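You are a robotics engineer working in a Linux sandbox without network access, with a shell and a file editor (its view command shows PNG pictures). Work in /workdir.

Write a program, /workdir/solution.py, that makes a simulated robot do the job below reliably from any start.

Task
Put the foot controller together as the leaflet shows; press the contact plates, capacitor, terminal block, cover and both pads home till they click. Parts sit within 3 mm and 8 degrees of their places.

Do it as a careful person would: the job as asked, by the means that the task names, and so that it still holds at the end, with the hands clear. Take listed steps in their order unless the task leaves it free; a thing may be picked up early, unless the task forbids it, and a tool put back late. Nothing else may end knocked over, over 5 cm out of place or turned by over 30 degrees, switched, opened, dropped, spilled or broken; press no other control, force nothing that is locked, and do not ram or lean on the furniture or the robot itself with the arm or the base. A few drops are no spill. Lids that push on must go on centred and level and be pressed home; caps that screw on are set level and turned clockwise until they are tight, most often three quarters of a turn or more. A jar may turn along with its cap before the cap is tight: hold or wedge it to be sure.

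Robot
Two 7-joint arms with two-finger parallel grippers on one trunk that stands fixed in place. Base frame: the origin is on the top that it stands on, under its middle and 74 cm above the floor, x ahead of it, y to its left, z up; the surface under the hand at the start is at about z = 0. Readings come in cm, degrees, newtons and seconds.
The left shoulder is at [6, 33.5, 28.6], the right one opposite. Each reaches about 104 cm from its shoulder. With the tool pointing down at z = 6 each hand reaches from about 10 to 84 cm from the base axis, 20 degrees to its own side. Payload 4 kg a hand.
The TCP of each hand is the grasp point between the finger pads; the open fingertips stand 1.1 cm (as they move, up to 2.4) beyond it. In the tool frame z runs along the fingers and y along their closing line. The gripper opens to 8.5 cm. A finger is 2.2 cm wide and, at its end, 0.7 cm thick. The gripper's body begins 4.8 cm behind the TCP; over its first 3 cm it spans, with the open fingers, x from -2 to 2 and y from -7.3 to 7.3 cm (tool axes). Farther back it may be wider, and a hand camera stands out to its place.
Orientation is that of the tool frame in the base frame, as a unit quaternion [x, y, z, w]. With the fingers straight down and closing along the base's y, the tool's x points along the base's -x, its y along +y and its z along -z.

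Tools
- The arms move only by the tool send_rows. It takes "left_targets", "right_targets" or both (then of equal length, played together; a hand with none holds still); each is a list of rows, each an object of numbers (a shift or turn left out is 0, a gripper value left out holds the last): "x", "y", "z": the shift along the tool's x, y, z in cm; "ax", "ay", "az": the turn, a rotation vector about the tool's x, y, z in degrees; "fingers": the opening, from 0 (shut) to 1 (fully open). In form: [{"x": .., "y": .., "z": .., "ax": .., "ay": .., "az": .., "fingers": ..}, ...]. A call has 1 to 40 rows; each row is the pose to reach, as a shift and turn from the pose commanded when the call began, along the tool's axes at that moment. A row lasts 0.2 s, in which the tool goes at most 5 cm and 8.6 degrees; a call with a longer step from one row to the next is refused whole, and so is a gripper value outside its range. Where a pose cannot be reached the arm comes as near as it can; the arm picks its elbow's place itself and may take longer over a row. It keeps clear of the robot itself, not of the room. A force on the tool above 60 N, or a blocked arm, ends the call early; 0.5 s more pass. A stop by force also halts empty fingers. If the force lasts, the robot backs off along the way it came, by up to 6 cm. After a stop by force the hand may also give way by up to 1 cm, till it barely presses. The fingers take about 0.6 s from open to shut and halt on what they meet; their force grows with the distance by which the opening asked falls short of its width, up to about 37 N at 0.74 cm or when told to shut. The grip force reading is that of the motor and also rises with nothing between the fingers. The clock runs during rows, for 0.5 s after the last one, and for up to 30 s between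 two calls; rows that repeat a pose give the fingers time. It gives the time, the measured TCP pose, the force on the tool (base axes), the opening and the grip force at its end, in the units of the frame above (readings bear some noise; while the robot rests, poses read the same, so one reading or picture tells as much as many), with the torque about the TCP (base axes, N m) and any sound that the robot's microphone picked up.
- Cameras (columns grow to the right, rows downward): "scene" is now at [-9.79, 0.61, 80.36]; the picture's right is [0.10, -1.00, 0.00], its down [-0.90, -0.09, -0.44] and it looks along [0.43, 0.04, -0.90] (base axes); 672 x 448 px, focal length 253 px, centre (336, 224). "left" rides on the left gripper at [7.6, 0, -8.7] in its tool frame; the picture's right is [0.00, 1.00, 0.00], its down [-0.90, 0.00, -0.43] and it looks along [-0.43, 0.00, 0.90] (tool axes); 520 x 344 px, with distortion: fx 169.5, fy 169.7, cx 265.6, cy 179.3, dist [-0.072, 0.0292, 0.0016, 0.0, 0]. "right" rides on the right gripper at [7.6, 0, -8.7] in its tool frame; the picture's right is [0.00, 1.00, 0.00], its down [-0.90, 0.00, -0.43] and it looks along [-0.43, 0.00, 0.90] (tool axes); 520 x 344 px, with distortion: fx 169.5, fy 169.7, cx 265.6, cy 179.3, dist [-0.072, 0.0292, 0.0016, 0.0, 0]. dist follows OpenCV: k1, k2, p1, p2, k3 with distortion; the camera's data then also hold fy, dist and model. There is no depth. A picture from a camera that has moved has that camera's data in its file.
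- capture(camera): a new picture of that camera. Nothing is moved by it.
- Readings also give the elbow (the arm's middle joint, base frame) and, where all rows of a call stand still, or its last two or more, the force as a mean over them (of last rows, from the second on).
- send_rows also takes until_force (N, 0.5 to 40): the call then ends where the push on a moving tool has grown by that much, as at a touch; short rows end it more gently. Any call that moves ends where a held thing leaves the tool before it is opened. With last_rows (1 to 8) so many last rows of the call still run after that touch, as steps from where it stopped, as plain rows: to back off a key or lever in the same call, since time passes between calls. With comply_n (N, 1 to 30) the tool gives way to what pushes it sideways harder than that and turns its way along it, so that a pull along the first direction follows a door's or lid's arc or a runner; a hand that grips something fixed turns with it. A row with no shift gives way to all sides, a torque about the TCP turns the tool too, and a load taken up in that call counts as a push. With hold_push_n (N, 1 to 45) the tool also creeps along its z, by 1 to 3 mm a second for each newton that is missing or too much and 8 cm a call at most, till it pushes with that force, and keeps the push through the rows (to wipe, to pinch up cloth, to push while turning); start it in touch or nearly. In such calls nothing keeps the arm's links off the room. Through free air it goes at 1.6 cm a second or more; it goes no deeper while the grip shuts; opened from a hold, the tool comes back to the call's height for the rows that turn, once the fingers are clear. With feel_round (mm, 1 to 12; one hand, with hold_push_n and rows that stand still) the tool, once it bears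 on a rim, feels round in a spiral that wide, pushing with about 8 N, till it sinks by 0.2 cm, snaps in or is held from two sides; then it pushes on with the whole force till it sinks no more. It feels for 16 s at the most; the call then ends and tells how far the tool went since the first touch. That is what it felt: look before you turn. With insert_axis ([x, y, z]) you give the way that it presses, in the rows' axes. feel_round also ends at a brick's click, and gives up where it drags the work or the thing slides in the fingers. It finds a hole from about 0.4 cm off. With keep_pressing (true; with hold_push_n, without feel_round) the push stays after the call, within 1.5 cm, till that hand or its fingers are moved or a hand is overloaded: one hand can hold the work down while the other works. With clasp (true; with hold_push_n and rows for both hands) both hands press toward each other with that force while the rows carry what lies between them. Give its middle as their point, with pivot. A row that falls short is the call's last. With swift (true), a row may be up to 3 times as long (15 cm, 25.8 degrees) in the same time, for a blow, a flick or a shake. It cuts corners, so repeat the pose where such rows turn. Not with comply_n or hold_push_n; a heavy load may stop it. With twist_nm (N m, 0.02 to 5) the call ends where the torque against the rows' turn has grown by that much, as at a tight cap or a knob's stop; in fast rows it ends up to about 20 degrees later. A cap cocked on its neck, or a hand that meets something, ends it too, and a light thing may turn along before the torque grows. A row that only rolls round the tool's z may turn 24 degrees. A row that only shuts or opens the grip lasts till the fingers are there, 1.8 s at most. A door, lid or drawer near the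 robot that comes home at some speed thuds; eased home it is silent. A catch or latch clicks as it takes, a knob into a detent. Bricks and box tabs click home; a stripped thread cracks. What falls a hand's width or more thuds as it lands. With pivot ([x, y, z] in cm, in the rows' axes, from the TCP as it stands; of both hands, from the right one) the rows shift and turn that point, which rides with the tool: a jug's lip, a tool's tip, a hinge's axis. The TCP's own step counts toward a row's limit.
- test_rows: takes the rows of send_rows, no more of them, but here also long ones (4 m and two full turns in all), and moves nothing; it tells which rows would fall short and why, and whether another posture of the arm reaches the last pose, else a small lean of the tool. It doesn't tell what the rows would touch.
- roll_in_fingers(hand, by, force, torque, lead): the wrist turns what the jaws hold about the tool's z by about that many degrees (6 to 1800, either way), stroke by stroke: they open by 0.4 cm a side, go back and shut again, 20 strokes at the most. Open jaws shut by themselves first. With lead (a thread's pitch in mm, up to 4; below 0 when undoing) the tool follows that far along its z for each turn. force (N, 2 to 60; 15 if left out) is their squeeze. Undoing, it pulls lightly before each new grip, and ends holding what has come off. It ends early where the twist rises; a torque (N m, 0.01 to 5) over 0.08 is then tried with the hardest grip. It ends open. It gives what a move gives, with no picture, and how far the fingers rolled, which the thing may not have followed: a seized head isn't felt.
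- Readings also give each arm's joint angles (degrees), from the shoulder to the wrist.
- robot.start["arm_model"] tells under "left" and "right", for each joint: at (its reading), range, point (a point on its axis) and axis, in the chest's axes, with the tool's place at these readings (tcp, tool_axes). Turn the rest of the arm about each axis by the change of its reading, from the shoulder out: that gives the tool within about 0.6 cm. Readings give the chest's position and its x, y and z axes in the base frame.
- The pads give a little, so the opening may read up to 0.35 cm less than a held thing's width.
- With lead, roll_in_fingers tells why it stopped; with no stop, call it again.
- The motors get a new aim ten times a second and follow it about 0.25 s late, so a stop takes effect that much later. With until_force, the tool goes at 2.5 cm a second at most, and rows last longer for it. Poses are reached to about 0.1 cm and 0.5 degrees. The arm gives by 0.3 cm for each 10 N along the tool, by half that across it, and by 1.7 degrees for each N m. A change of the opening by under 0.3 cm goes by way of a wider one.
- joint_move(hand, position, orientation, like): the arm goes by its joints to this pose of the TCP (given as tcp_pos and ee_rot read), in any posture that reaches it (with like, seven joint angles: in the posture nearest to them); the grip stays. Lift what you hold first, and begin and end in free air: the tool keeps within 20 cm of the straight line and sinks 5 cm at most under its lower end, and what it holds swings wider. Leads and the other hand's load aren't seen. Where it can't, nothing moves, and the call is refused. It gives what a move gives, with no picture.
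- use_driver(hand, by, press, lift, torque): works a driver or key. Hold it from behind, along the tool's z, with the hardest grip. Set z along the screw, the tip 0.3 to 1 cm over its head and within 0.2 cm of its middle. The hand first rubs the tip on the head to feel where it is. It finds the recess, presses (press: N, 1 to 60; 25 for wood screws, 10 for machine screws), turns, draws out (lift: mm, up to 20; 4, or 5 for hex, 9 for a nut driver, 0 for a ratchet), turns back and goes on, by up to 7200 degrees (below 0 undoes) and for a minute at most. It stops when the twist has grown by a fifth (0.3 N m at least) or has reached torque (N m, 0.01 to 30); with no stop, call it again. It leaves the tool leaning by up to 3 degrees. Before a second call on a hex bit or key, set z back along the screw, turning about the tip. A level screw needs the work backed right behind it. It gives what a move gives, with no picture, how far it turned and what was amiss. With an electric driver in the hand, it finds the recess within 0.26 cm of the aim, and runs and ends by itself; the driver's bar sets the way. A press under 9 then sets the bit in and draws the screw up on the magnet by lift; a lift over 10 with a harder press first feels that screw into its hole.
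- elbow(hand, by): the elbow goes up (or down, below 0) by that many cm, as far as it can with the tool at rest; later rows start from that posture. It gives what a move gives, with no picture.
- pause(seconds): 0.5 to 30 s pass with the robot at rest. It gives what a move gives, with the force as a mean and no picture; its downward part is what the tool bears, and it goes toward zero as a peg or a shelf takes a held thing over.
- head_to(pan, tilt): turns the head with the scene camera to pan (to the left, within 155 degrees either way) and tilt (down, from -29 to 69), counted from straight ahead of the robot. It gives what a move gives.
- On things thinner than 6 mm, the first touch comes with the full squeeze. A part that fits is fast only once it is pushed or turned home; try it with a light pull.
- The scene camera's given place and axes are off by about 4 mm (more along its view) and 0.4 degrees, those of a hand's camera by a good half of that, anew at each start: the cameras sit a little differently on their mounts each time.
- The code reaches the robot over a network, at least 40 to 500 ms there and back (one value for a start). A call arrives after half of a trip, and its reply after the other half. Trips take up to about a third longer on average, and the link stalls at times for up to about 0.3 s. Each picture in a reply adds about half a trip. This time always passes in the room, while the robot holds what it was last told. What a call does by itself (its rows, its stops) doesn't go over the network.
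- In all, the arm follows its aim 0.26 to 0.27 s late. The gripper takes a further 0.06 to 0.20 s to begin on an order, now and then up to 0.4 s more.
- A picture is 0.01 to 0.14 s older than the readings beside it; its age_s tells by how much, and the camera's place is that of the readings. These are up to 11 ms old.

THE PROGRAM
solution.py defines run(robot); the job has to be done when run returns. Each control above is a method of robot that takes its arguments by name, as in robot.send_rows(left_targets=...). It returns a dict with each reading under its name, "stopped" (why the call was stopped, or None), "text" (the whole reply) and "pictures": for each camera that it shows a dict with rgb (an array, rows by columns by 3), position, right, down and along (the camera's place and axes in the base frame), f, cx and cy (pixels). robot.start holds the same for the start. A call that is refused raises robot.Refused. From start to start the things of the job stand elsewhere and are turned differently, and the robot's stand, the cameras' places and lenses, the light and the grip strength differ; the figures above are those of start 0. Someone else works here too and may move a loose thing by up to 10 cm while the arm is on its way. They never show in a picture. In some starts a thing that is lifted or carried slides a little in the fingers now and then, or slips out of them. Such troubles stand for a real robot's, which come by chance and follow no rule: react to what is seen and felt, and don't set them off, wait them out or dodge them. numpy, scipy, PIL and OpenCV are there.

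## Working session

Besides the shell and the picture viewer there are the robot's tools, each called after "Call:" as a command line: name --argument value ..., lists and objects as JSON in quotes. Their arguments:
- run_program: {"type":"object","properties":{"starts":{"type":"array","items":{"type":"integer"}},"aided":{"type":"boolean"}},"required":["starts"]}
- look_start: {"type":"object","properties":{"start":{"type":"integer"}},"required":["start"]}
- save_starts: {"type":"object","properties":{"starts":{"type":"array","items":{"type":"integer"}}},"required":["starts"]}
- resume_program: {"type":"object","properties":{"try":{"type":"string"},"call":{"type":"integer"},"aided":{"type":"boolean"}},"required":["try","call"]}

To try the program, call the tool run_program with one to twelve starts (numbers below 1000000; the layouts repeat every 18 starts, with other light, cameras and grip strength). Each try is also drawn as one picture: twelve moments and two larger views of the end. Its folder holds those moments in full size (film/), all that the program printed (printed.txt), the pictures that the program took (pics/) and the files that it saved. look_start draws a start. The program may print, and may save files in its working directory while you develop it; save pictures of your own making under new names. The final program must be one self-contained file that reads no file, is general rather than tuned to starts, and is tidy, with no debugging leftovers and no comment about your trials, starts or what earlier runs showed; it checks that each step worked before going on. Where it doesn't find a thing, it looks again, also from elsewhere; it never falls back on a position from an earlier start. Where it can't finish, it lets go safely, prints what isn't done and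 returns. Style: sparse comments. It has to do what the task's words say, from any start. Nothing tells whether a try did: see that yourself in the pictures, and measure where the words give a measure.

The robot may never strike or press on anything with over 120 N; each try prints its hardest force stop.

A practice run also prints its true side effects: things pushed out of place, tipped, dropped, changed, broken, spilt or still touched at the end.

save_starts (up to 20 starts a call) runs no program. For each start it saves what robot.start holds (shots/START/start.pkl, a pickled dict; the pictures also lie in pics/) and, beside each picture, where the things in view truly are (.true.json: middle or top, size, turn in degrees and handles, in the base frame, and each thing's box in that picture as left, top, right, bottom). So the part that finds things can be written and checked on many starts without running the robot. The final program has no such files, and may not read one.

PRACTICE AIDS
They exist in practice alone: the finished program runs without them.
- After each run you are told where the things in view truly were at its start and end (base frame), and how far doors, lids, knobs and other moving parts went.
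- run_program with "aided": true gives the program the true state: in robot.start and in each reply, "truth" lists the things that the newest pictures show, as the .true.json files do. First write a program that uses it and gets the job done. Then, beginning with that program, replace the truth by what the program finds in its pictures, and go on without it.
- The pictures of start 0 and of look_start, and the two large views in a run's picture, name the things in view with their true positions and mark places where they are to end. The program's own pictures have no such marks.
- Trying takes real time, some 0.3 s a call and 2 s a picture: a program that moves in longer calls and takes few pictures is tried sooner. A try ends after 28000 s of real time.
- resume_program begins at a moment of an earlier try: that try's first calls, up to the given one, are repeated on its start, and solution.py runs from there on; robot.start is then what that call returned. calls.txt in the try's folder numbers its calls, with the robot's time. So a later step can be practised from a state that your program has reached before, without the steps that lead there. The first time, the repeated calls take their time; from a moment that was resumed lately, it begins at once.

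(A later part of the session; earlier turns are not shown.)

View /workdir/tmp/a.png

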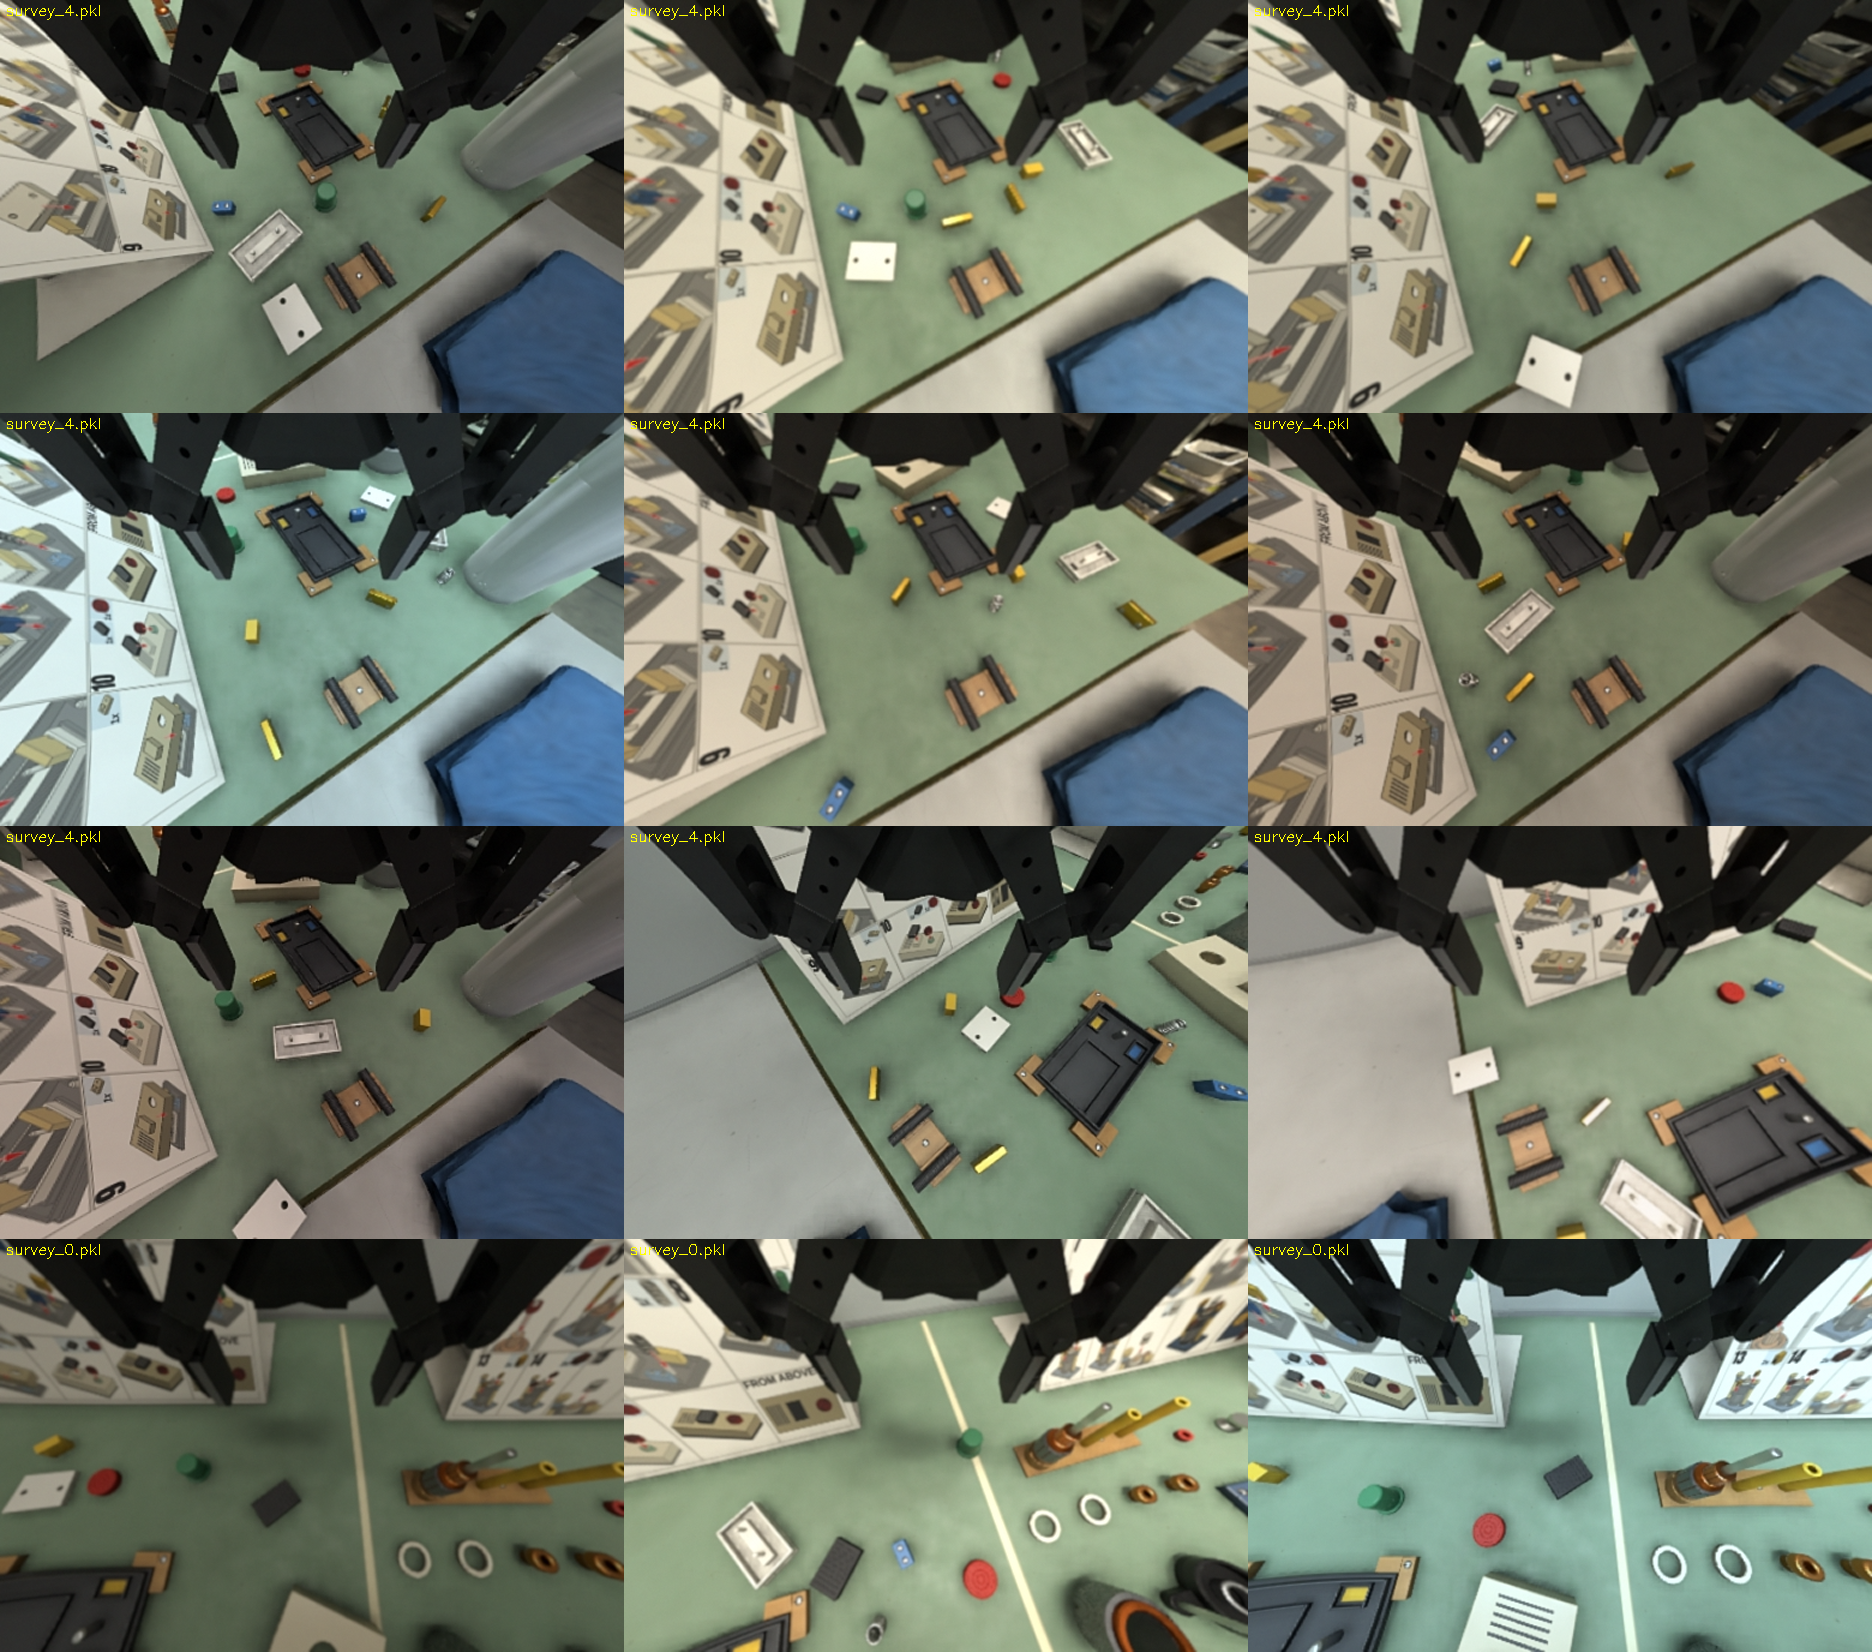

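```bash
cd /workdir && ls && ls dev runs tmp | head -100 && cat dev/a_geo.py dev/b_shape.py dev/c_parts.py
```

```text
dev
pics
runs
shots
solution.py
start0
tmp
dev:
a_geo.py
b_shape.py
c_parts.py
crop.py
e1.py
e2.py
explore_lib.py
lib0.py
show.py
tools.py

runs:
002_start0
003_start0
004_start0
005_start0
006_start0
007_start0
008_start1
008_start10
008_start11
008_start13
008_start16
008_start17
008_start3
008_start5
008_start8

tmp:
a.png
m0.pkl
m1.pkl
t.py
t2.py
t3.py
"""Assembles the foot controller. Lengths are in cm, angles in degrees, poses are 4x4 matrices."""
import itertools

import cv2
import numpy as np
from scipy.spatial.transform import Rotation

HANDS = ('left', 'right')


class Trouble(Exception):
    """A step did not work out."""


# ---------------------------------------------------------------- poses

def shift(x=0.0, y=0.0, z=0.0):
    pose = np.eye(4)
    pose[:3, 3] = x, y, z
    return pose


def turn(x=0.0, y=0.0, z=0.0):
    pose = np.eye(4)
    pose[:3, :3] = cv2.Rodrigues(np.radians([x, y, z]))[0]
    return pose


def flat(x, y, yaw=0.0, z=0.0):
    return shift(x, y, z) @ turn(z=yaw)


def inv(pose):
    out = np.eye(4)
    out[:3, :3] = pose[:3, :3].T
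    out[:3, 3] = -pose[:3, :3].T @ pose[:3, 3]
    return out


def apply(pose, points):
    return np.asarray(points, float) @ pose[:3, :3].T + pose[:3, 3]


def rotvec(pose):
    return Rotation.from_matrix(pose[:3, :3]).as_rotvec(degrees=True)


def norm(vector):
    return np.linalg.norm(vector, axis=-1)


def bearing(vector):
    return float(np.degrees(np.arctan2(vector[1], vector[0])))


def wrap(angle, period=360.0):
    return (angle + period / 2) % period - period / 2


def gap(a, b):
    """Distance and angle between two poses."""
    return norm(a[:3, 3] - b[:3, 3]), norm(rotvec(inv(a) @ b))


def swing(a, b):
    """Rotation vector of the shortest turn from direction a to direction b."""
    axis = np.cross(a, b)
    return axis / max(norm(axis), 1e-9) * np.degrees(np.arctan2(norm(axis), np.dot(a, b)))


DOWN = turn(y=180)
MOUNT = shift(7.6, 0, -8.7) @ turn(z=90) @ turn(x=-25.46)


def tool_at(x, y, z, yaw, tilt=0.0):
    return flat(x, y, yaw, z) @ DOWN @ turn(y=tilt)


# ---------------------------------------------------------------- shapes

class Prism:
    """A convex outline drawn out along z. Of its edges, those named can be seen: top, bottom, upright."""

    def __init__(self, outline, low, high, edges='tbu', frame=None):
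        frame = np.eye(4) if frame is None else frame
        count, axes = len(outline), frame[:3, :3].T
        side = np.roll(outline, -1, 0) - outline
        normals = np.c_[side[:, 1], -side[:, 0], np.zeros(count)] / norm(side)[:, None] @ axes
        bottom, top = (apply(frame, np.c_[outline, np.full(count, z)]) for z in (low, high))
        self.corners = np.vstack([bottom, top])
        self.normals = np.vstack([normals, -axes[2], axes[2]])
        self.offsets = np.sum(self.normals * np.vstack([bottom, bottom[0], top[0]]), 1)
        self.edges = []
        for i in range(count):
            j = (i + 1) % count
            if 't' in edges:
                self.edges.append((top[i], top[j], normals[i], axes[2], True))
            if 'b' in edges:
                self.edges.append((bottom[i], bottom[j], normals[i], -axes[2], True))
            if 'u' in edges:
                self.edges.append((bottom[i], top[i], normals[i], normals[i - 1], count == 4))

    def hides(self, eye, points):
        start = self.normals @ eye - self.offsets + 0.01
        rate = (points - eye) @ self.normals.T
        rate[np.abs(rate) < 1e-9] = 1e-9
        enter = np.where(rate < 0, -start / rate, 0).max(1)
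        leave = np.where(rate > 0, -start / rate, 1).min(1)
        return enter < np.minimum(leave, 1)

    def distance(self, points):
        return (points @ self.normals.T - self.offsets).max(-1)


def box(length, width, low, high, x=0.0, y=0.0, **options):
    return Prism(np.array([[1, 1], [-1, 1], [-1, -1], [1, -1]]) * [length / 2, width / 2] + [x, y], low, high, **options)


def disc(diameter, low, high, x=0.0, y=0.0, **options):
    angles = np.arange(24) * np.pi / 12
    return Prism(np.c_[np.cos(angles), np.sin(angles)] * diameter * 0.503 + [x, y], low, high, **options)


class Shape:
    """Solid prisms, and marks that only add edges, with points sampled along the edges."""

    def __init__(self, solids, marks=(), spacing=0.2):
        self.solids = solids
        self.corners = np.vstack([solid.corners for solid in solids])
        self.middle = (self.corners.min(0) + self.corners.max(0)) / 2
        self.radius = norm(self.corners - self.middle).max()
        rows = []
        for prism in [*solids, *marks]:
            for a, b, first, second, sharp in prism.edges:
                count = int(norm(b - a) / spacing + 0.7)
                rows += [np.r_[a + (b - a) * (k + 0.5) / count, (b - a) / norm(b - a), first, second, sharp]
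                         for k in range(count)]
        self.points, self.tangents, self.first, self.second, sharp = np.split(np.array(rows), [3, 6, 9, 12], 1)
        self.sharp = sharp[:, 0] > 0

    def hides(self, eye, points):
        return np.any([solid.hides(eye, points) for solid in self.solids], 0)

    def distance(self, points):
        return np.min([solid.distance(points) for solid in self.solids], 0)

    def edges_from(self, eye):
        """Points and directions of the edges that face the eye, and which of them are outlines."""
        sight = eye - self.points
        first, second = np.sum(sight * self.first, 1) > 0, np.sum(sight * self.second, 1) > 0
        seen = np.flatnonzero((first ^ second) | (first & self.sharp))
        seen = seen[~self.hides(eye, self.points[seen])]
        return self.points[seen], self.tangents[seen], (first ^ second)[seen]


def walls(length, width, thickness, low, high, x=0.0, y=0.0, **options):
    return ([box(thickness, width, low, high, x + s * (length - thickness) / 2, y, **options) for s in (-1, 1)]
            + [box(length, thickness, low, high, x, y + s * (width - thickness) / 2, **options) for s in (-1, 1)])

SH = {
 'porcelain block': Shape([box(8.3, 4.5, 0, 0.5, edges='b'), *walls(8.3, 4.5, 0.27, 0.5, 1.38, edges='tu'), box(5.8, 1.2, 0.5, 1.4), *[disc(0.5, 1.4, 2.5, x) for x in (-1.9, 1.9)]]),
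 'carbon rod': Shape([disc(1.2, -2.8, 2.8, frame=shift(z=0.6) @ turn(y=90))]),
 'contact plate': Shape([box(0.7, 3.78, 0, 2.18)]),
 'porcelain plate': Shape([box(5.6, 4.4, 0, 0.8)], [disc(0.66, 0, 0.8, x, edges='t') for x in (-1.9, 1.9)]),
 'terminal block': Shape([box(2.57, 1.37, 0, 1.77)]),
 'capacitor': Shape([box(2.57, 1.37, 0, 1.97)]),
 'return spring': Shape([disc(1.5, 0, 2.15)]),
 'plunger': Shape([disc(3.38, 0, 0.35), disc(2.56, 0.35, 3.32)]),
 'controller cover': Shape([box(17, 9.17, 0, 2.73), box(2.55, 4.35, 2.73, 3.96, -1.5)], [disc(2.83, 0, 2.73, 4.8, edges='t')]),
 'heel pad': Shape([box(3.28, 5.06, 0, 1.17)]),
 'toe pad': Shape([disc(3.48, 0, 1.08)]),
 'controller base': Shape([box(17,9.2,0,.7)]),
}
```

```bash
cd /workdir && cat dev/tools.py dev/explore_lib.py dev/e2.py dev/show.py dev/crop.py tmp/t.py
```

```text
import pickle,glob,sys
np.set_printoptions(precision=3, suppress=True, linewidth=200)
class V0:
    def __init__(s,f):
        D=pickle.load(open(f,'rb')); P=D['pic']; s.D=D; s.name=f.split('/')[-1]; s.hand=D.get('hand','right')
        s.rgb=P['rgb'].astype(np.float32); G=shift(*P['position']); G[:3,:3]=Rotation.from_matrix(np.array([P['right'],P['down'],P['along']]).T).as_matrix()
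        s.tool=G@inv(MOUNT); s.pose=G; s.f=np.array([P['f'],P.get('fy',P['f'])]); s.c=np.array([P['cx'],P['cy']])-.5; s.dist=P.get('dist',np.zeros(5))
    def project(s,pts):
        q=apply(inv(s.pose),pts); z=np.maximum(q[...,2],.1); x,y=q[...,0]/z,q[...,1]/z; r=x*x+y*y; k1,k2,p1,p2,k3=s.dist
        g=1+r*(k1+r*(k2+r*k3))
        return np.stack([x*g+2*p1*x*y+p2*(r+2*x*x),y*g+p1*(r+2*y*y)+2*p2*x*y],-1)*s.f+s.c
def samp(im,uv,interp=cv2.INTER_LINEAR):
    uv=uv.astype(np.float32); sh=uv.shape[:-1]; uv=uv.reshape(sh[0],-1,2)
    return cv2.remap(im,uv,None,interp,borderMode=cv2.BORDER_REPLICATE).reshape(sh+im.shape[2:])
def ortho(v,T,xr,yr,z,res=.025):
    X,Y=np.meshgrid(np.arange(xr[0],xr[1],res),np.arange(yr[1],yr[0],-res))
    im=samp(v.rgb,v.project(apply(T,np.stack([X,Y,X*0+z],-1))),cv2.INTER_CUBIC)[...,::-1]
    im=np.ascontiguousarray((255*(im.clip(0,255)/255)**.6).astype(np.uint8))
    for x in range(int(np.ceil(xr[0])),int(xr[1])+1):
        for y in range(int(np.ceil(yr[0])),int(yr[1])+1):
            cv2.circle(im,(round((x-xr[0])/res),round((yr[1]-y)/res)),2 if x%5==0 and y%5==0 else 1,(0,0,255),-1)
    return im
def overlay(v,items,size=600,pad=8,gamma=.7):
    uvs=[]
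    for sh,T in items:
        p,t,o=sh.edges_from(apply(inv(T),v.pose[:3,3])); uvs.append((v.project(apply(T,p)),o))
    a=np.vstack([u for u,o in uvs]).clip(0,v.rgb.shape[1::-1]); c=(a.min(0)+a.max(0))/2; h=(a.max(0)-a.min(0)).max()/2+pad
    g=np.linspace(h,-h,size); im=samp(v.rgb,np.stack(np.meshgrid(g+c[0],g+c[1]),-1),cv2.INTER_CUBIC)[...,::-1]
    im=np.ascontiguousarray((255*(im.clip(0,255)/255)**gamma).astype(np.uint8))
    for u,o in uvs:
        for q,k in zip((h-(u-c))/(2*h)*(size-1),o): cv2.circle(im,(round(q[0]*4),round(q[1]*4)),4,(0,0,255) if k else (255,0,255),-1,cv2.LINE_AA,2)
    cv2.putText(im,getattr(v,'name',''),(5,15),0,0.5,(0,255,255),1)
    return im
def sheet(ims,cols,out='tmp/a.png'):
    h=max(i.shape[0] for i in ims);w=max(i.shape[1] for i in ims)
    ims=[np.pad(i,((0,h-i.shape[0]),(0,w-i.shape[1]),(0,0))) for i in ims]
    while len(ims)%cols: ims.append(ims[0]*0)
    cv2.imwrite(out,np.vstack([np.hstack(ims[i:i+cols]) for i in range(0,len(ims),cols)]))
from scipy.optimize import least_squares
def match0(v,pts,tan,reach):
    uv=v.project(pts); t=v.project(pts+.05*tan)-uv; t/=norm(t)[:,None]+1e-9; n=t[:,::-1]*[-1,1]
    s=np.arange(-reach-1,reach+1.01,.5)
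    prof=sum(samp(v.rgb,uv[:,None]+n[:,None]*s[:,None]+t[:,None]*k,cv2.INTER_CUBIC) for k in(-1,0,1))/3
    g=norm((prof[:,2:]-prof[:,:-2])); s=s[1:-1]
    pk=(g[:,1:-1]>=g[:,:-2])&(g[:,1:-1]>g[:,2:]); sc=np.where(pk,g[:,1:-1]*np.exp(-.5*(s[1:-1]/(.6*reach))**2),0); k=sc.argmax(1)+1; i=np.arange(len(uv))
    a,b,c=g[i,k-1],g[i,k],g[i,k+1]; off=s[k]+.25*(a-c)/np.minimum(a-2*b+c,-1e-6)
    ok=(sc.max(1)>6)&(uv[:,0]>5)&(uv[:,0]<515)&(uv[:,1]>5)&(uv[:,1]<200)&(apply(inv(v.pose),pts)[:,2]>1)
    return uv+n*off[:,None],n,ok
def fitdims(build,P,free,views,mounts,fit_mount=False,reaches=(4,3,2,2,1.5,1.5)):
    # build(P)-> solids, marks, pose
    def allpts(P,idx=None):
        so,ma,T=build(P); E=[e for p in [*so,*ma] for e in p.edges]
        if idx is None:
            idx=np.array([(i,(k+.5)/c) for i,e in enumerate(E) for c in [int(norm(e[1]-e[0])/.2+.7)] for k in range(c)])
        A=np.array([e[0] for e in E])[idx[:,0].astype(int)];B=np.array([e[1] for e in E])[idx[:,0].astype(int)]
        return apply(T,A+(B-A)*idx[:,1:]),idx
    P=dict(P); h=views[0].hand
    for reach in reaches:
        so,ma,T=build(P); sh=Shape(so,ma); W,idx=allpts(P); M=[]
        key={tuple(p):i for i,p in enumerate(sh.points)}
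        for v in views:
            v.pose=v.tool@mounts[v.hand]
            p,t,o=sh.edges_from(apply(inv(T),v.pose[:3,3])); ii=np.array([key[tuple(q)] for q in p])
            u,n,ok=match0(v,apply(T,p),t@T[:3,:3].T,reach); M.append((ii[ok],u[ok],n[ok]))
        def res(x):
            Q=dict(P); Q.update({k:P[k]+d for k,d in zip(free,x)}); W,_=allpts(Q,idx); r=[]
            for v,(ii,u,n) in zip(views,M):
                if fit_mount: v.pose=v.tool@mounts[h]@shift(*x[-6:-3])@turn(*x[-3:])
                r.append(np.sum((v.project(W[ii])-u)*n,1))
            return np.r_[np.concatenate(r),x*.5]
        o=least_squares(res,np.zeros(len(free)+6*fit_mount),loss='cauchy',f_scale=.4,max_nfev=8,diff_step=None)
        P.update({k:P[k]+d for k,d in zip(free,o.x)})
        if fit_mount: mounts[h]=mounts[h]@shift(*o.x[-6:-3])@turn(*o.x[-3:])
    print({k:round(float(P[k]),3) for k in free},'med',np.median(np.abs(o.fun)).round(3),len(o.fun))
    for v in views: v.pose=v.tool@mounts[v.hand]
    so,ma,T=build(P); return P,Shape(so,ma),T
def tpose(t):
    return flat(t['centre'][0],t['centre'][1],t['yaw'],t['centre'][2]-.6 if t['name']=='carbon rod' else t['foot_top_z'][0])
def hullmask(v,sh,T):
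    m=np.zeros(v.rgb.shape[:2],np.uint8)
    for s in sh.solids: cv2.fillConvexPoly(m,cv2.convexHull(np.round(v.project(apply(T,s.corners)).clip(-2000,2000)*8).astype(np.int32)),1,8,3)
    return m
import pickle
np.set_printoptions(precision=2, suppress=True, linewidth=200)
class X:
    def __init__(s, robot, hand):
        s.r, s.h = robot, hand; s.last = robot.start
        s.sh = np.array([6, 33.5 if hand == 'left' else -33.5]); s.cmd = s.meas()
    def meas(s):
        T = shift(*s.last[s.h + '_tcp_pos']); T[:3, :3] = Rotation.from_quat(s.last[s.h + '_ee_rot']).as_matrix(); return T
    def send(s, poses, fingers=None, **kw):
        for i in range(0, len(poses), 18):
            rows = []
            for P in poses[i:i + 18]:
                D = inv(s.cmd) @ P
                rows.append(dict(zip(('x', 'y', 'z', 'ax', 'ay', 'az'), map(float, np.r_[D[:3, 3], rotvec(D)]))))
                if fingers is not None: rows[-1]['fingers'] = fingers / 8.5
            s.last = s.r.send_rows(**{s.h + '_targets': rows}, **kw); s.cmd = P
            g = gap(s.cmd, s.meas())
            if s.last['stopped'] or g[0] > .5 or g[1] > 1.5:
                print('SHORT', s.h, g, s.last['stopped'], [k for k in s.last if k not in s.r.start]); s.cmd = s.meas(); return False
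        return True
    def split(s, T):
        sw = swing([0, 0, -1], T[:3, 2]); yaw = bearing(-(turn(*-sw) @ T)[:3, 0]); az = bearing(T[:2, 3] - s.sh)
        return np.r_[T[:3, 3], sw[:2], az + (yaw - az) % 360]
    def go(s, T, step=4.0, **kw):
        a, b = s.split(s.cmd), s.split(T); d = b - a
        n = int(max(1, np.ceil(norm(d[:3]) / step), np.ceil((norm(d[3:5]) + abs(d[5])) / 8)))
        return s.send([shift(*v[:3]) @ turn(v[3], v[4]) @ turn(z=v[5]) @ DOWN for v in np.linspace(a, b, n + 1)[1:]], **kw)
    def hop(s, T, z=10):
        if s.cmd[2, 3] < z: s.go(shift(z=z - s.cmd[2, 3]) @ s.cmd)
        s.go(shift(z=max(0, z - T[2, 3])) @ T)
        if T[2, 3] < z: s.go(T)
    def snap(s, name):
        s.last = s.r.pause(seconds=0.5)
        r = s.r.capture(camera=s.h)
        pickle.dump(dict(hand=s.h, pic=r['pictures'][s.h], truth=r.get('truth'), last={k: v for k, v in s.last.items() if k != 'pictures'}), open(f'{name}.pkl', 'wb'))
def run(robot):
    A = {h: X(robot, h) for h in HANDS}
    import json
    th = {}
    for t in robot.start['truth']: th[(t['name'], tuple(t['centre']))] = t
    rods = [t for t in th.values() if t['name'] == 'carbon rod']
    yaw = round(rods[1]['yaw'] / 45) * 45; c = (np.array(rods[0]['centre']) + rods[1]['centre']) / 2
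    B = flat(c[0], c[1], yaw) @ shift(23.5, -7.5)
    turned = yaw < -100
    park = {'left': tool_at(15, 60, 32, 0), 'right': tool_at(33, -26, 32, -30) if turned else tool_at(32, -42, 32, -60)}
    cur = [None]
    def ok(b, T):
        w = T[:3, 3] - 31 * T[:3, 2]; d = norm(w - [*b.sh, 28.6]); u = (b.split(T)[5] - bearing(T[:2, 3] - b.sh)) % 360
        cam = (T @ MOUNT)[:3, 3]
        lf = [apply(inv(B), q) for q in (T[:3, 3], cam, w)]
        return 27 < d < 71 and 20 < u < 340 and min(norm(T[:2, 3]), norm(cam[:2])) > 12 and all(q[1] < 20 + .33 * q[2] for q in lf) and norm(T[:2, 3] - b.sh * [1, -1]) > 14 and norm(cam[:2] - b.sh * [1, -1]) > 10
    def look(name, p, z, ang):
        best = None
        for h in (['left'] if turned else HANDS):
            b = A[h]
            for y in range(0, 360, 20):
                for tilt in (0, -12, 12, -25):
                    T = tool_at(0, 0, z, y, tilt); cam = (T @ MOUNT)[:3, 3]
                    d = np.array([np.cos(np.radians(y)), np.sin(np.radians(y))])
                    T = shift(*(p[:2] - d * cam[2] * np.tan(np.radians(ang - tilt)) - cam[:2])) @ T
                    if ok(b, T):
                        cost = abs(tilt) * 10 + abs(b.split(T)[5] - b.split(b.cmd)[5]) * .3 + 100 * (h != cur[0])
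                        if best is None or cost < best[0]: best = cost, h, T
        if best is None: print('no look', name, p); return
        _, h, T = best
        if h != cur[0]:
            o = 'left' if h == 'right' else 'right'
            A[o].hop(park[o], 25); cur[0] = h
        A[h].hop(T); A[h].snap(name)
    k = 0
    for x, y in ((25, 12), (25, -10), (3, -10), (3, 12), (-19, 12), (-19, -10)):
        look(f'survey_{k}', apply(B, [x, y, 0]), 17, 8); k += 1
    look('base_0', B[:3, 3], 8, 10)
    names = ('porcelain', 'carbon', 'spring', 'plunger', 'contact', 'capacitor', 'terminal', 'cover', ' pad')
    for t in sorted(th.values(), key=lambda t: t['centre'][1]):
        if any(n in t['name'] for n in names):
            look(f"close_{k}_{t['name'].replace(' ', '-')}", np.array(t['centre']), 9 if 'cover' in t['name'] else 6, 22); k += 1
    A[cur[0]].hop(park[cur[0]], 25)
    r = robot.capture(camera='scene')
    pickle.dump(dict(hand='scene', pic=r['pictures']['scene'], truth=r['truth']), open('scene.pkl', 'wb'))
import sys,pickle,cv2,numpy as np
# show.py out scale cols rot files...
out,sc,cols,rot=sys.argv[1],float(sys.argv[2]),int(sys.argv[3]),int(sys.argv[4])
ims=[]
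for f in sys.argv[5:]:
    im=pickle.load(open(f,'rb'))['pic']['rgb'][...,::-1] if f.endswith('pkl') else cv2.imread(f)
    if rot: im=im[::-1,::-1]
    im=cv2.resize(im,None,fx=sc,fy=sc,interpolation=cv2.INTER_CUBIC)
    cv2.putText(im,f.split('/')[-1],(5,15),0,0.5,(0,255,255),1)
    ims.append(im)
h=max(i.shape[0] for i in ims);w=max(i.shape[1] for i in ims)
ims=[np.pad(i,((0,h-i.shape[0]),(0,w-i.shape[1]),(0,0))) for i in ims]
while len(ims)%cols: ims.append(ims[0]*0)
cv2.imwrite(out,np.vstack([np.hstack(ims[i:i+cols]) for i in range(0,len(ims),cols)]))
import sys,pickle,cv2,numpy as np
# crop.py out half scale cols  file:x,y,z ...
out,half,sc,cols=sys.argv[1],int(sys.argv[2]),float(sys.argv[3]),int(sys.argv[4])
ims=[]
for a in sys.argv[5:]:
    f,p=a.split(':'); p=np.array(eval(p),float); P=pickle.load(open(f,'rb'))['pic']
    q=np.array([P['right'],P['down'],P['along']])@(p-P['position']); u=q[:2]/q[2]; r2=u@u; u=u*(1-.072*r2+.0292*r2*r2)*169.5+[P['cx'],P['cy']]
    im=cv2.getRectSubPix(np.ascontiguousarray(P['rgb'][...,::-1]),(2*half,2*half),(round(u[0])+.5,round(u[1])+.5))[::-1,::-1]
    im=cv2.resize(im,None,fx=sc,fy=sc,interpolation=cv2.INTER_CUBIC); im=(255*(im/255)**.8).astype(np.uint8)
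    cv2.putText(im,f.split('/')[-1],(5,15),0,0.5,(0,255,255),1); ims.append(im)
while len(ims)%cols: ims.append(ims[0]*0)
cv2.imwrite(out,np.vstack([np.hstack(ims[i:i+cols]) for i in range(0,len(ims),cols)]))
for f in ['a_geo','b_shape','tools']: exec(open(f'dev/{f}.py').read())
R='runs/006_start0/'
def frame_(L,W,t,lo,hi,x=0,y=0,**o):
    return [box(t,W,lo,hi,x+s*(L-t)/2,y,**o) for s in(-1,1)]+[box(L,t,lo,hi,x,y+s*(W-t)/2,**o) for s in(-1,1)]
def base(P):
    g=type('P',(),P)
    so=[box(g.L,g.W,0,g.F)]+frame_(g.rl,g.rw,g.rt,g.F,g.rh,edges='t')
    for a in(-1,1):
        for b in(-1,1):
            so+=[box(g.jx-g.jxi,g.jy-g.jy0,0,g.jh,a*(g.jx+g.jxi)/2,b*(g.jy+g.jy0)/2),box(g.jx-g.jx0,g.jy-g.jyi,0,g.jh-.02,a*(g.jx+g.jx0)/2,b*(g.jy+g.jyi)/2)]
    so+=frame_(g.pl,g.pw,g.pt,g.F,g.ph,g.px,edges='t')+[disc(g.pd,g.F,g.pz,g.qx)]
    for b in(-1,1): so+=frame_(g.sl,g.sw,g.pt,g.F,g.sh,g.sx,b*g.sy,edges='t')
    ma=[box(g.ml,g.mw,g.F,g.mz,g.sx,b*g.sy,edges='t') for b in(-1,1)]
    return so,ma,flat(g.x,g.y,g.yaw,g.z)@turn(g.rx,g.ry)
P=dict(x=26.4,y=12,yaw=-90,z=0,rx=0,ry=0,L=17,W=9.2,F=.6,rl=16.4,rw=8.6,rt=.2,rh=1.4,jx=9.95,jy=6.05,jxi=8.53,jyi=4.63,jx0=5.9,jy0=2.45,jh=.8,pl=8.95,pw=5.05,pt=.2,ph=1.,px=-3.05,pd=.9,pz=2.35,qx=4.85,sl=3.15,sw=1.95,sh=1.2,sx=4.85,sy=2.85,ml=2.3,mw=1.1,mz=.62)
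views=[V0(f) for f in sorted(glob.glob(R+'calR*.pkl')+glob.glob(R+'base*.pkl'))]
m={'right':MOUNT.copy()}
P,sh,T=fitdims(base,P,['x','y','yaw'],views[:8],m,True,(4,3,2))
P,sh,T=fitdims(base,P,list(P),views,m,True,(3,2,2,2,1.5,1.5,1.5))
print(m['right'][:3,3],rotvec(inv(MOUNT)@m['right']))
pickle.dump(m,open('tmp/m0.pkl','wb'))
sheet([overlay(views[i],[(sh,T)],900) for i in (0,8,14,17)],2)
for v in views: print(v.name,end=' '); fitdims(base,P,['x','y','z','yaw'],[v],m,False,(1.5,1.5))
```

```bash
cd /workdir && cat dev/lib0.py | head -50; python3 -c "
import json,pickle
t=json.load(open('shots/0/pics/000_scene.true.json')) if False else None
import glob
print(glob.glob('shots/0/*')+glob.glob('shots/0/pics/*'))
D=pickle.load(open('runs/008_start1/scene.pkl','rb'))
for t in D['truth']: print(t)
s=pickle.load(open('shots/0/start.pkl','rb'))
print(s.keys()); print(s['arm_model'])
"
```

```text
import numpy as np, cv2, pickle, time
from scipy.spatial.transform import Rotation as Rot

CAM_P = np.array([7.6, 0, -8.7])

def down(yaw=0.0, tilt=0.0):
    return Rot.from_euler('z', yaw, degrees=True) * Rot.from_quat([0, 1, 0, 0]) * Rot.from_euler('y', tilt, degrees=True)

class Bot:
    def __init__(s, robot):
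        s.r = robot; s.last = robot.start; s.n = 0
        s.cmd = {h: s.meas(h) for h in ('left', 'right')}
    def meas(s, h):
        return np.array(s.last[h + '_tcp_pos'], float), Rot.from_quat(s.last[h + '_ee_rot'])
    def move(s, h, p, R=None, fingers=None, step=4.0, hold=0, **kw):
        p0, R0 = s.cmd[h]
        R = R0 if R is None else R
        d = R0.inv().apply(np.array(p, float) - p0); rv = (R0.inv() * R).as_rotvec(degrees=True)
        n = int(max(1, np.ceil(np.linalg.norm(d) / step), np.ceil(np.linalg.norm(rv) / 8)))
        rows = []
        for i in list(range(1, n + 1)) + [n] * hold:
            t = i / n
            row = dict(zip(('x', 'y', 'z', 'ax', 'ay', 'az'), map(float, np.r_[d * t, rv * t])))
            if fingers is not None: row['fingers'] = fingers
            rows.append(row)
        s.last = s.r.send_rows(**{h + '_targets': rows}, **kw)
        s.cmd[h] = (np.array(p, float), R)
        pm, Rm = s.meas(h)
        print('move', h, np.round(p, 2), 'err', np.round(pm - p, 3), np.round((Rm * R.inv()).as_rotvec(degrees=True), 2), s.last['stopped'], list(s.last.get('pictures', {})), s.last['clock'], s.last[h + '_joint angles'])
        if s.last['stopped']: s.cmd[h] = s.meas(h); print(s.last['text'])
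        return s.last
    def snap(s, cam, name):
        r = s.r.capture(camera=cam)
        pickle.dump(dict(pic=r['pictures'][cam], reply={k: v for k, v in r.items() if k != 'pictures'}, last={k: v for k, v in s.last.items() if k != 'pictures'}), open(f'{name}.pkl', 'wb'))
        return r
['shots/0/start.pkl', 'shots/0/pics', 'shots/0/pics/000_scene.png', 'shots/0/pics/000_left.json', 'shots/0/pics/000_left.png', 'shots/0/pics/000_scene.json', 'shots/0/pics/000_scene.true.json', 'shots/0/pics/000_right.true.json', 'shots/0/pics/000_right.png', 'shots/0/pics/000_left.true.json', 'shots/0/pics/000_right.json']
{'name': 'porcelain block', 'centre': [41.6, 26.7, 1.3], 'size': [8.4, 4.5, 2.6], 'yaw': 14.0, 'tilt': 0, 'foot_top_z': [0.0, 2.6]}
{'name': 'carbon rod', 'centre': [31.4, 35.5, 1.4], 'size': [5.6, 1.2, 1.2], 'yaw': -90.0, 'tilt': 9, 'foot_top_z': [0.7, 2.1]}
{'name': 'carbon rod', 'centre': [36.4, 35.5, 1.4], 'size': [5.6, 1.2, 1.2], 'yaw': -90.0, 'tilt': 9, 'foot_top_z': [0.7, 2.1]}
{'name': 'porcelain plate', 'centre': [47.3, 36.6, 0.4], 'size': [5.6, 4.4, 0.8], 'yaw': -56.0, 'tilt': 0, 'foot_top_z': [0.0, 0.8]}
{'name': 'return spring', 'centre': [12.7, 2.6, 1.1], 'size': [1.6, 1.6, 2.2], 'yaw': 132.0, 'tilt': 0, 'foot_top_z': [0.0, 2.2]}
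{'name': 'plunger', 'centre': [32.1, 25.1, 1.7], 'size': [3.4, 3.4, 3.4], 'yaw': 61.0, 'tilt': 0, 'foot_top_z': [0.0, 3.4]}
{'name': 'contact plate', 'centre': [13.3, 15.3, 1.1], 'size': [0.8, 3.8, 2.2], 'yaw': -55.0, 'tilt': 0, 'foot_top_z': [0.0, 2.2]}
{'name': 'contact plate', 'centre': [20.3, 33.8, 1.1], 'size': [0.8, 3.8, 2.2], 'yaw': -75.0, 'tilt': 0, 'foot_top_z': [0.0, 2.2]}
{'name': 'capacitor', 'centre': [33.7, -17.6, 1.0], 'size': [2.6, 1.4, 2.0], 'yaw': 123.0, 'tilt': 0, 'foot_top_z': [0.0, 2.0]}
{'name': 'terminal block', 'centre': [44.6, 19.5, 0.9], 'size': [2.6, 1.4, 1.8], 'yaw': -28.0, 'tilt': 0, 'foot_top_z': [0.0, 1.8]}
{'name': 'controller cover', 'centre': [18.5, -12.7, 2.0], 'size': [17.0, 9.2, 4.0], 'yaw': 176.0, 'tilt': 0, 'foot_top_z': [0.0, 4.0]}
{'name': 'toe pad', 'centre': [20.4, -2.0, 0.6], 'size': [3.5, 3.5, 1.2], 'yaw': 108.0, 'tilt': 0, 'foot_top_z': [0.0, 1.2]}
{'name': 'heel pad', 'centre': [35.0, -5.9, 0.6], 'size': [3.3, 5.1, 1.2], 'yaw': -14.0, 'tilt': 0, 'foot_top_z': [0.0, 1.2]}
{'name': 'stud sleeve', 'centre': [39.9, -41.1, 4.5], 'size': [1.3, 1.3, 7.9], 'yaw': -90.0, 'tilt': 0, 'foot_top_z': [0.6, 8.5]}
{'name': 'stud sleeve', 'centre': [39.9, -35.3, 4.5], 'size': [1.3, 1.3, 7.9], 'yaw': -90.0, 'tilt': 0, 'foot_top_z': [0.6, 8.5]}
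{'name': 'folded blue t-shirt', 'centre': [23.6, 53.5, 3.1], 'size': [18.9, 22.9, 2.1], 'yaw': -89.0, 'tilt': 0, 'foot_top_z': [1.8, 4.3]}
dict_keys(['stopped', 'text', 'clock', 'left_tcp_pos', 'left_ee_rot', 'left_force', 'left_moment', 'left_opening', 'left_grip_force', 'left_joint angles', 'left_elbow', 'right_tcp_pos', 'right_ee_rot', 'right_force', 'right_moment', 'right_opening', 'right_grip_force', 'right_joint angles', 'right_elbow', 'chest position', 'chest axes', 'head pan, tilt', 'pictures', 'arm_model'])
{'left': {'at': [4.21, 17.97, 38.1, 95.62, -11.66, 70.43, -143.55], 'range': [[-175.0, 175.0], [-126.0, 126.0], [-175.0, 175.0], [2.0, 145.0], [-175.0, 175.0], [-117.0, 117.0], [-175.0, 175.0]], 'point': [[6.0, 33.0, -12.83], [6.04, 33.54, 0.0], [12.56, 33.7, 20.01], [19.37, 32.69, 39.9], [35.5, 43.83, 32.8], [43.54, 49.75, 29.26], [43.55, 49.74, 12.51]], 'axis': [[0.0, 0.0, -1.0], [0.0734, 0.9973, 0.0], [0.3077, -0.0227, 0.9512], [-0.5275, 0.8279, 0.1904], [0.7579, 0.5599, -0.3349], [-0.5942, 0.8043, 0.0], [0.0, 0.0001, -1.0]], 'slides': [False, False, False, False, False, False, False], 'tcp': [43.55, 49.74, -1.69], 'tool_axes': [[-1.0, 0.0, 0.0], [0.0, 1.0, 0.0001], [0.0, 0.0001, -1.0]]}, 'right': {'at': [49.09, 23.51, 0.54, 74.63, -0.24, 81.82, 131.43], 'range': [[-175.0, 175.0], [-126.0, 126.0], [-175.0, 175.0], [2.0, 145.0], [-175.0, 175.0], [-117.0, 117.0], [-175.0, 175.0]], 'point': [[6.0, -33.0, -12.83], [6.41, -33.35, 0.0], [12.38, -27.43, 19.3], [17.4, -20.66, 38.58], [30.58, -4.77, 35.63], [37.5, 3.1, 34.13], [37.49, 3.12, 17.39]], 'axis': [[0.0, 0.0, 1.0], [-0.7557, 0.6549, 0.0], [-0.2612, -0.3015, -0.917], [-0.7501, 0.6614, -0.0037], [-0.6551, -0.7422, 0.1416], [-0.7497, 0.6618, 0.0004], [-0.0002, -0.0007, 1.0]], 'slides': [False, False, False,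 False, False, False, False], 'tcp': [37.5, 3.13, 3.18], 'tool_axes': [[-1.0, 0.0002, -0.0002], [0.0002, 1.0, 0.0007], [0.0002, 0.0007, -1.0]]}}
```

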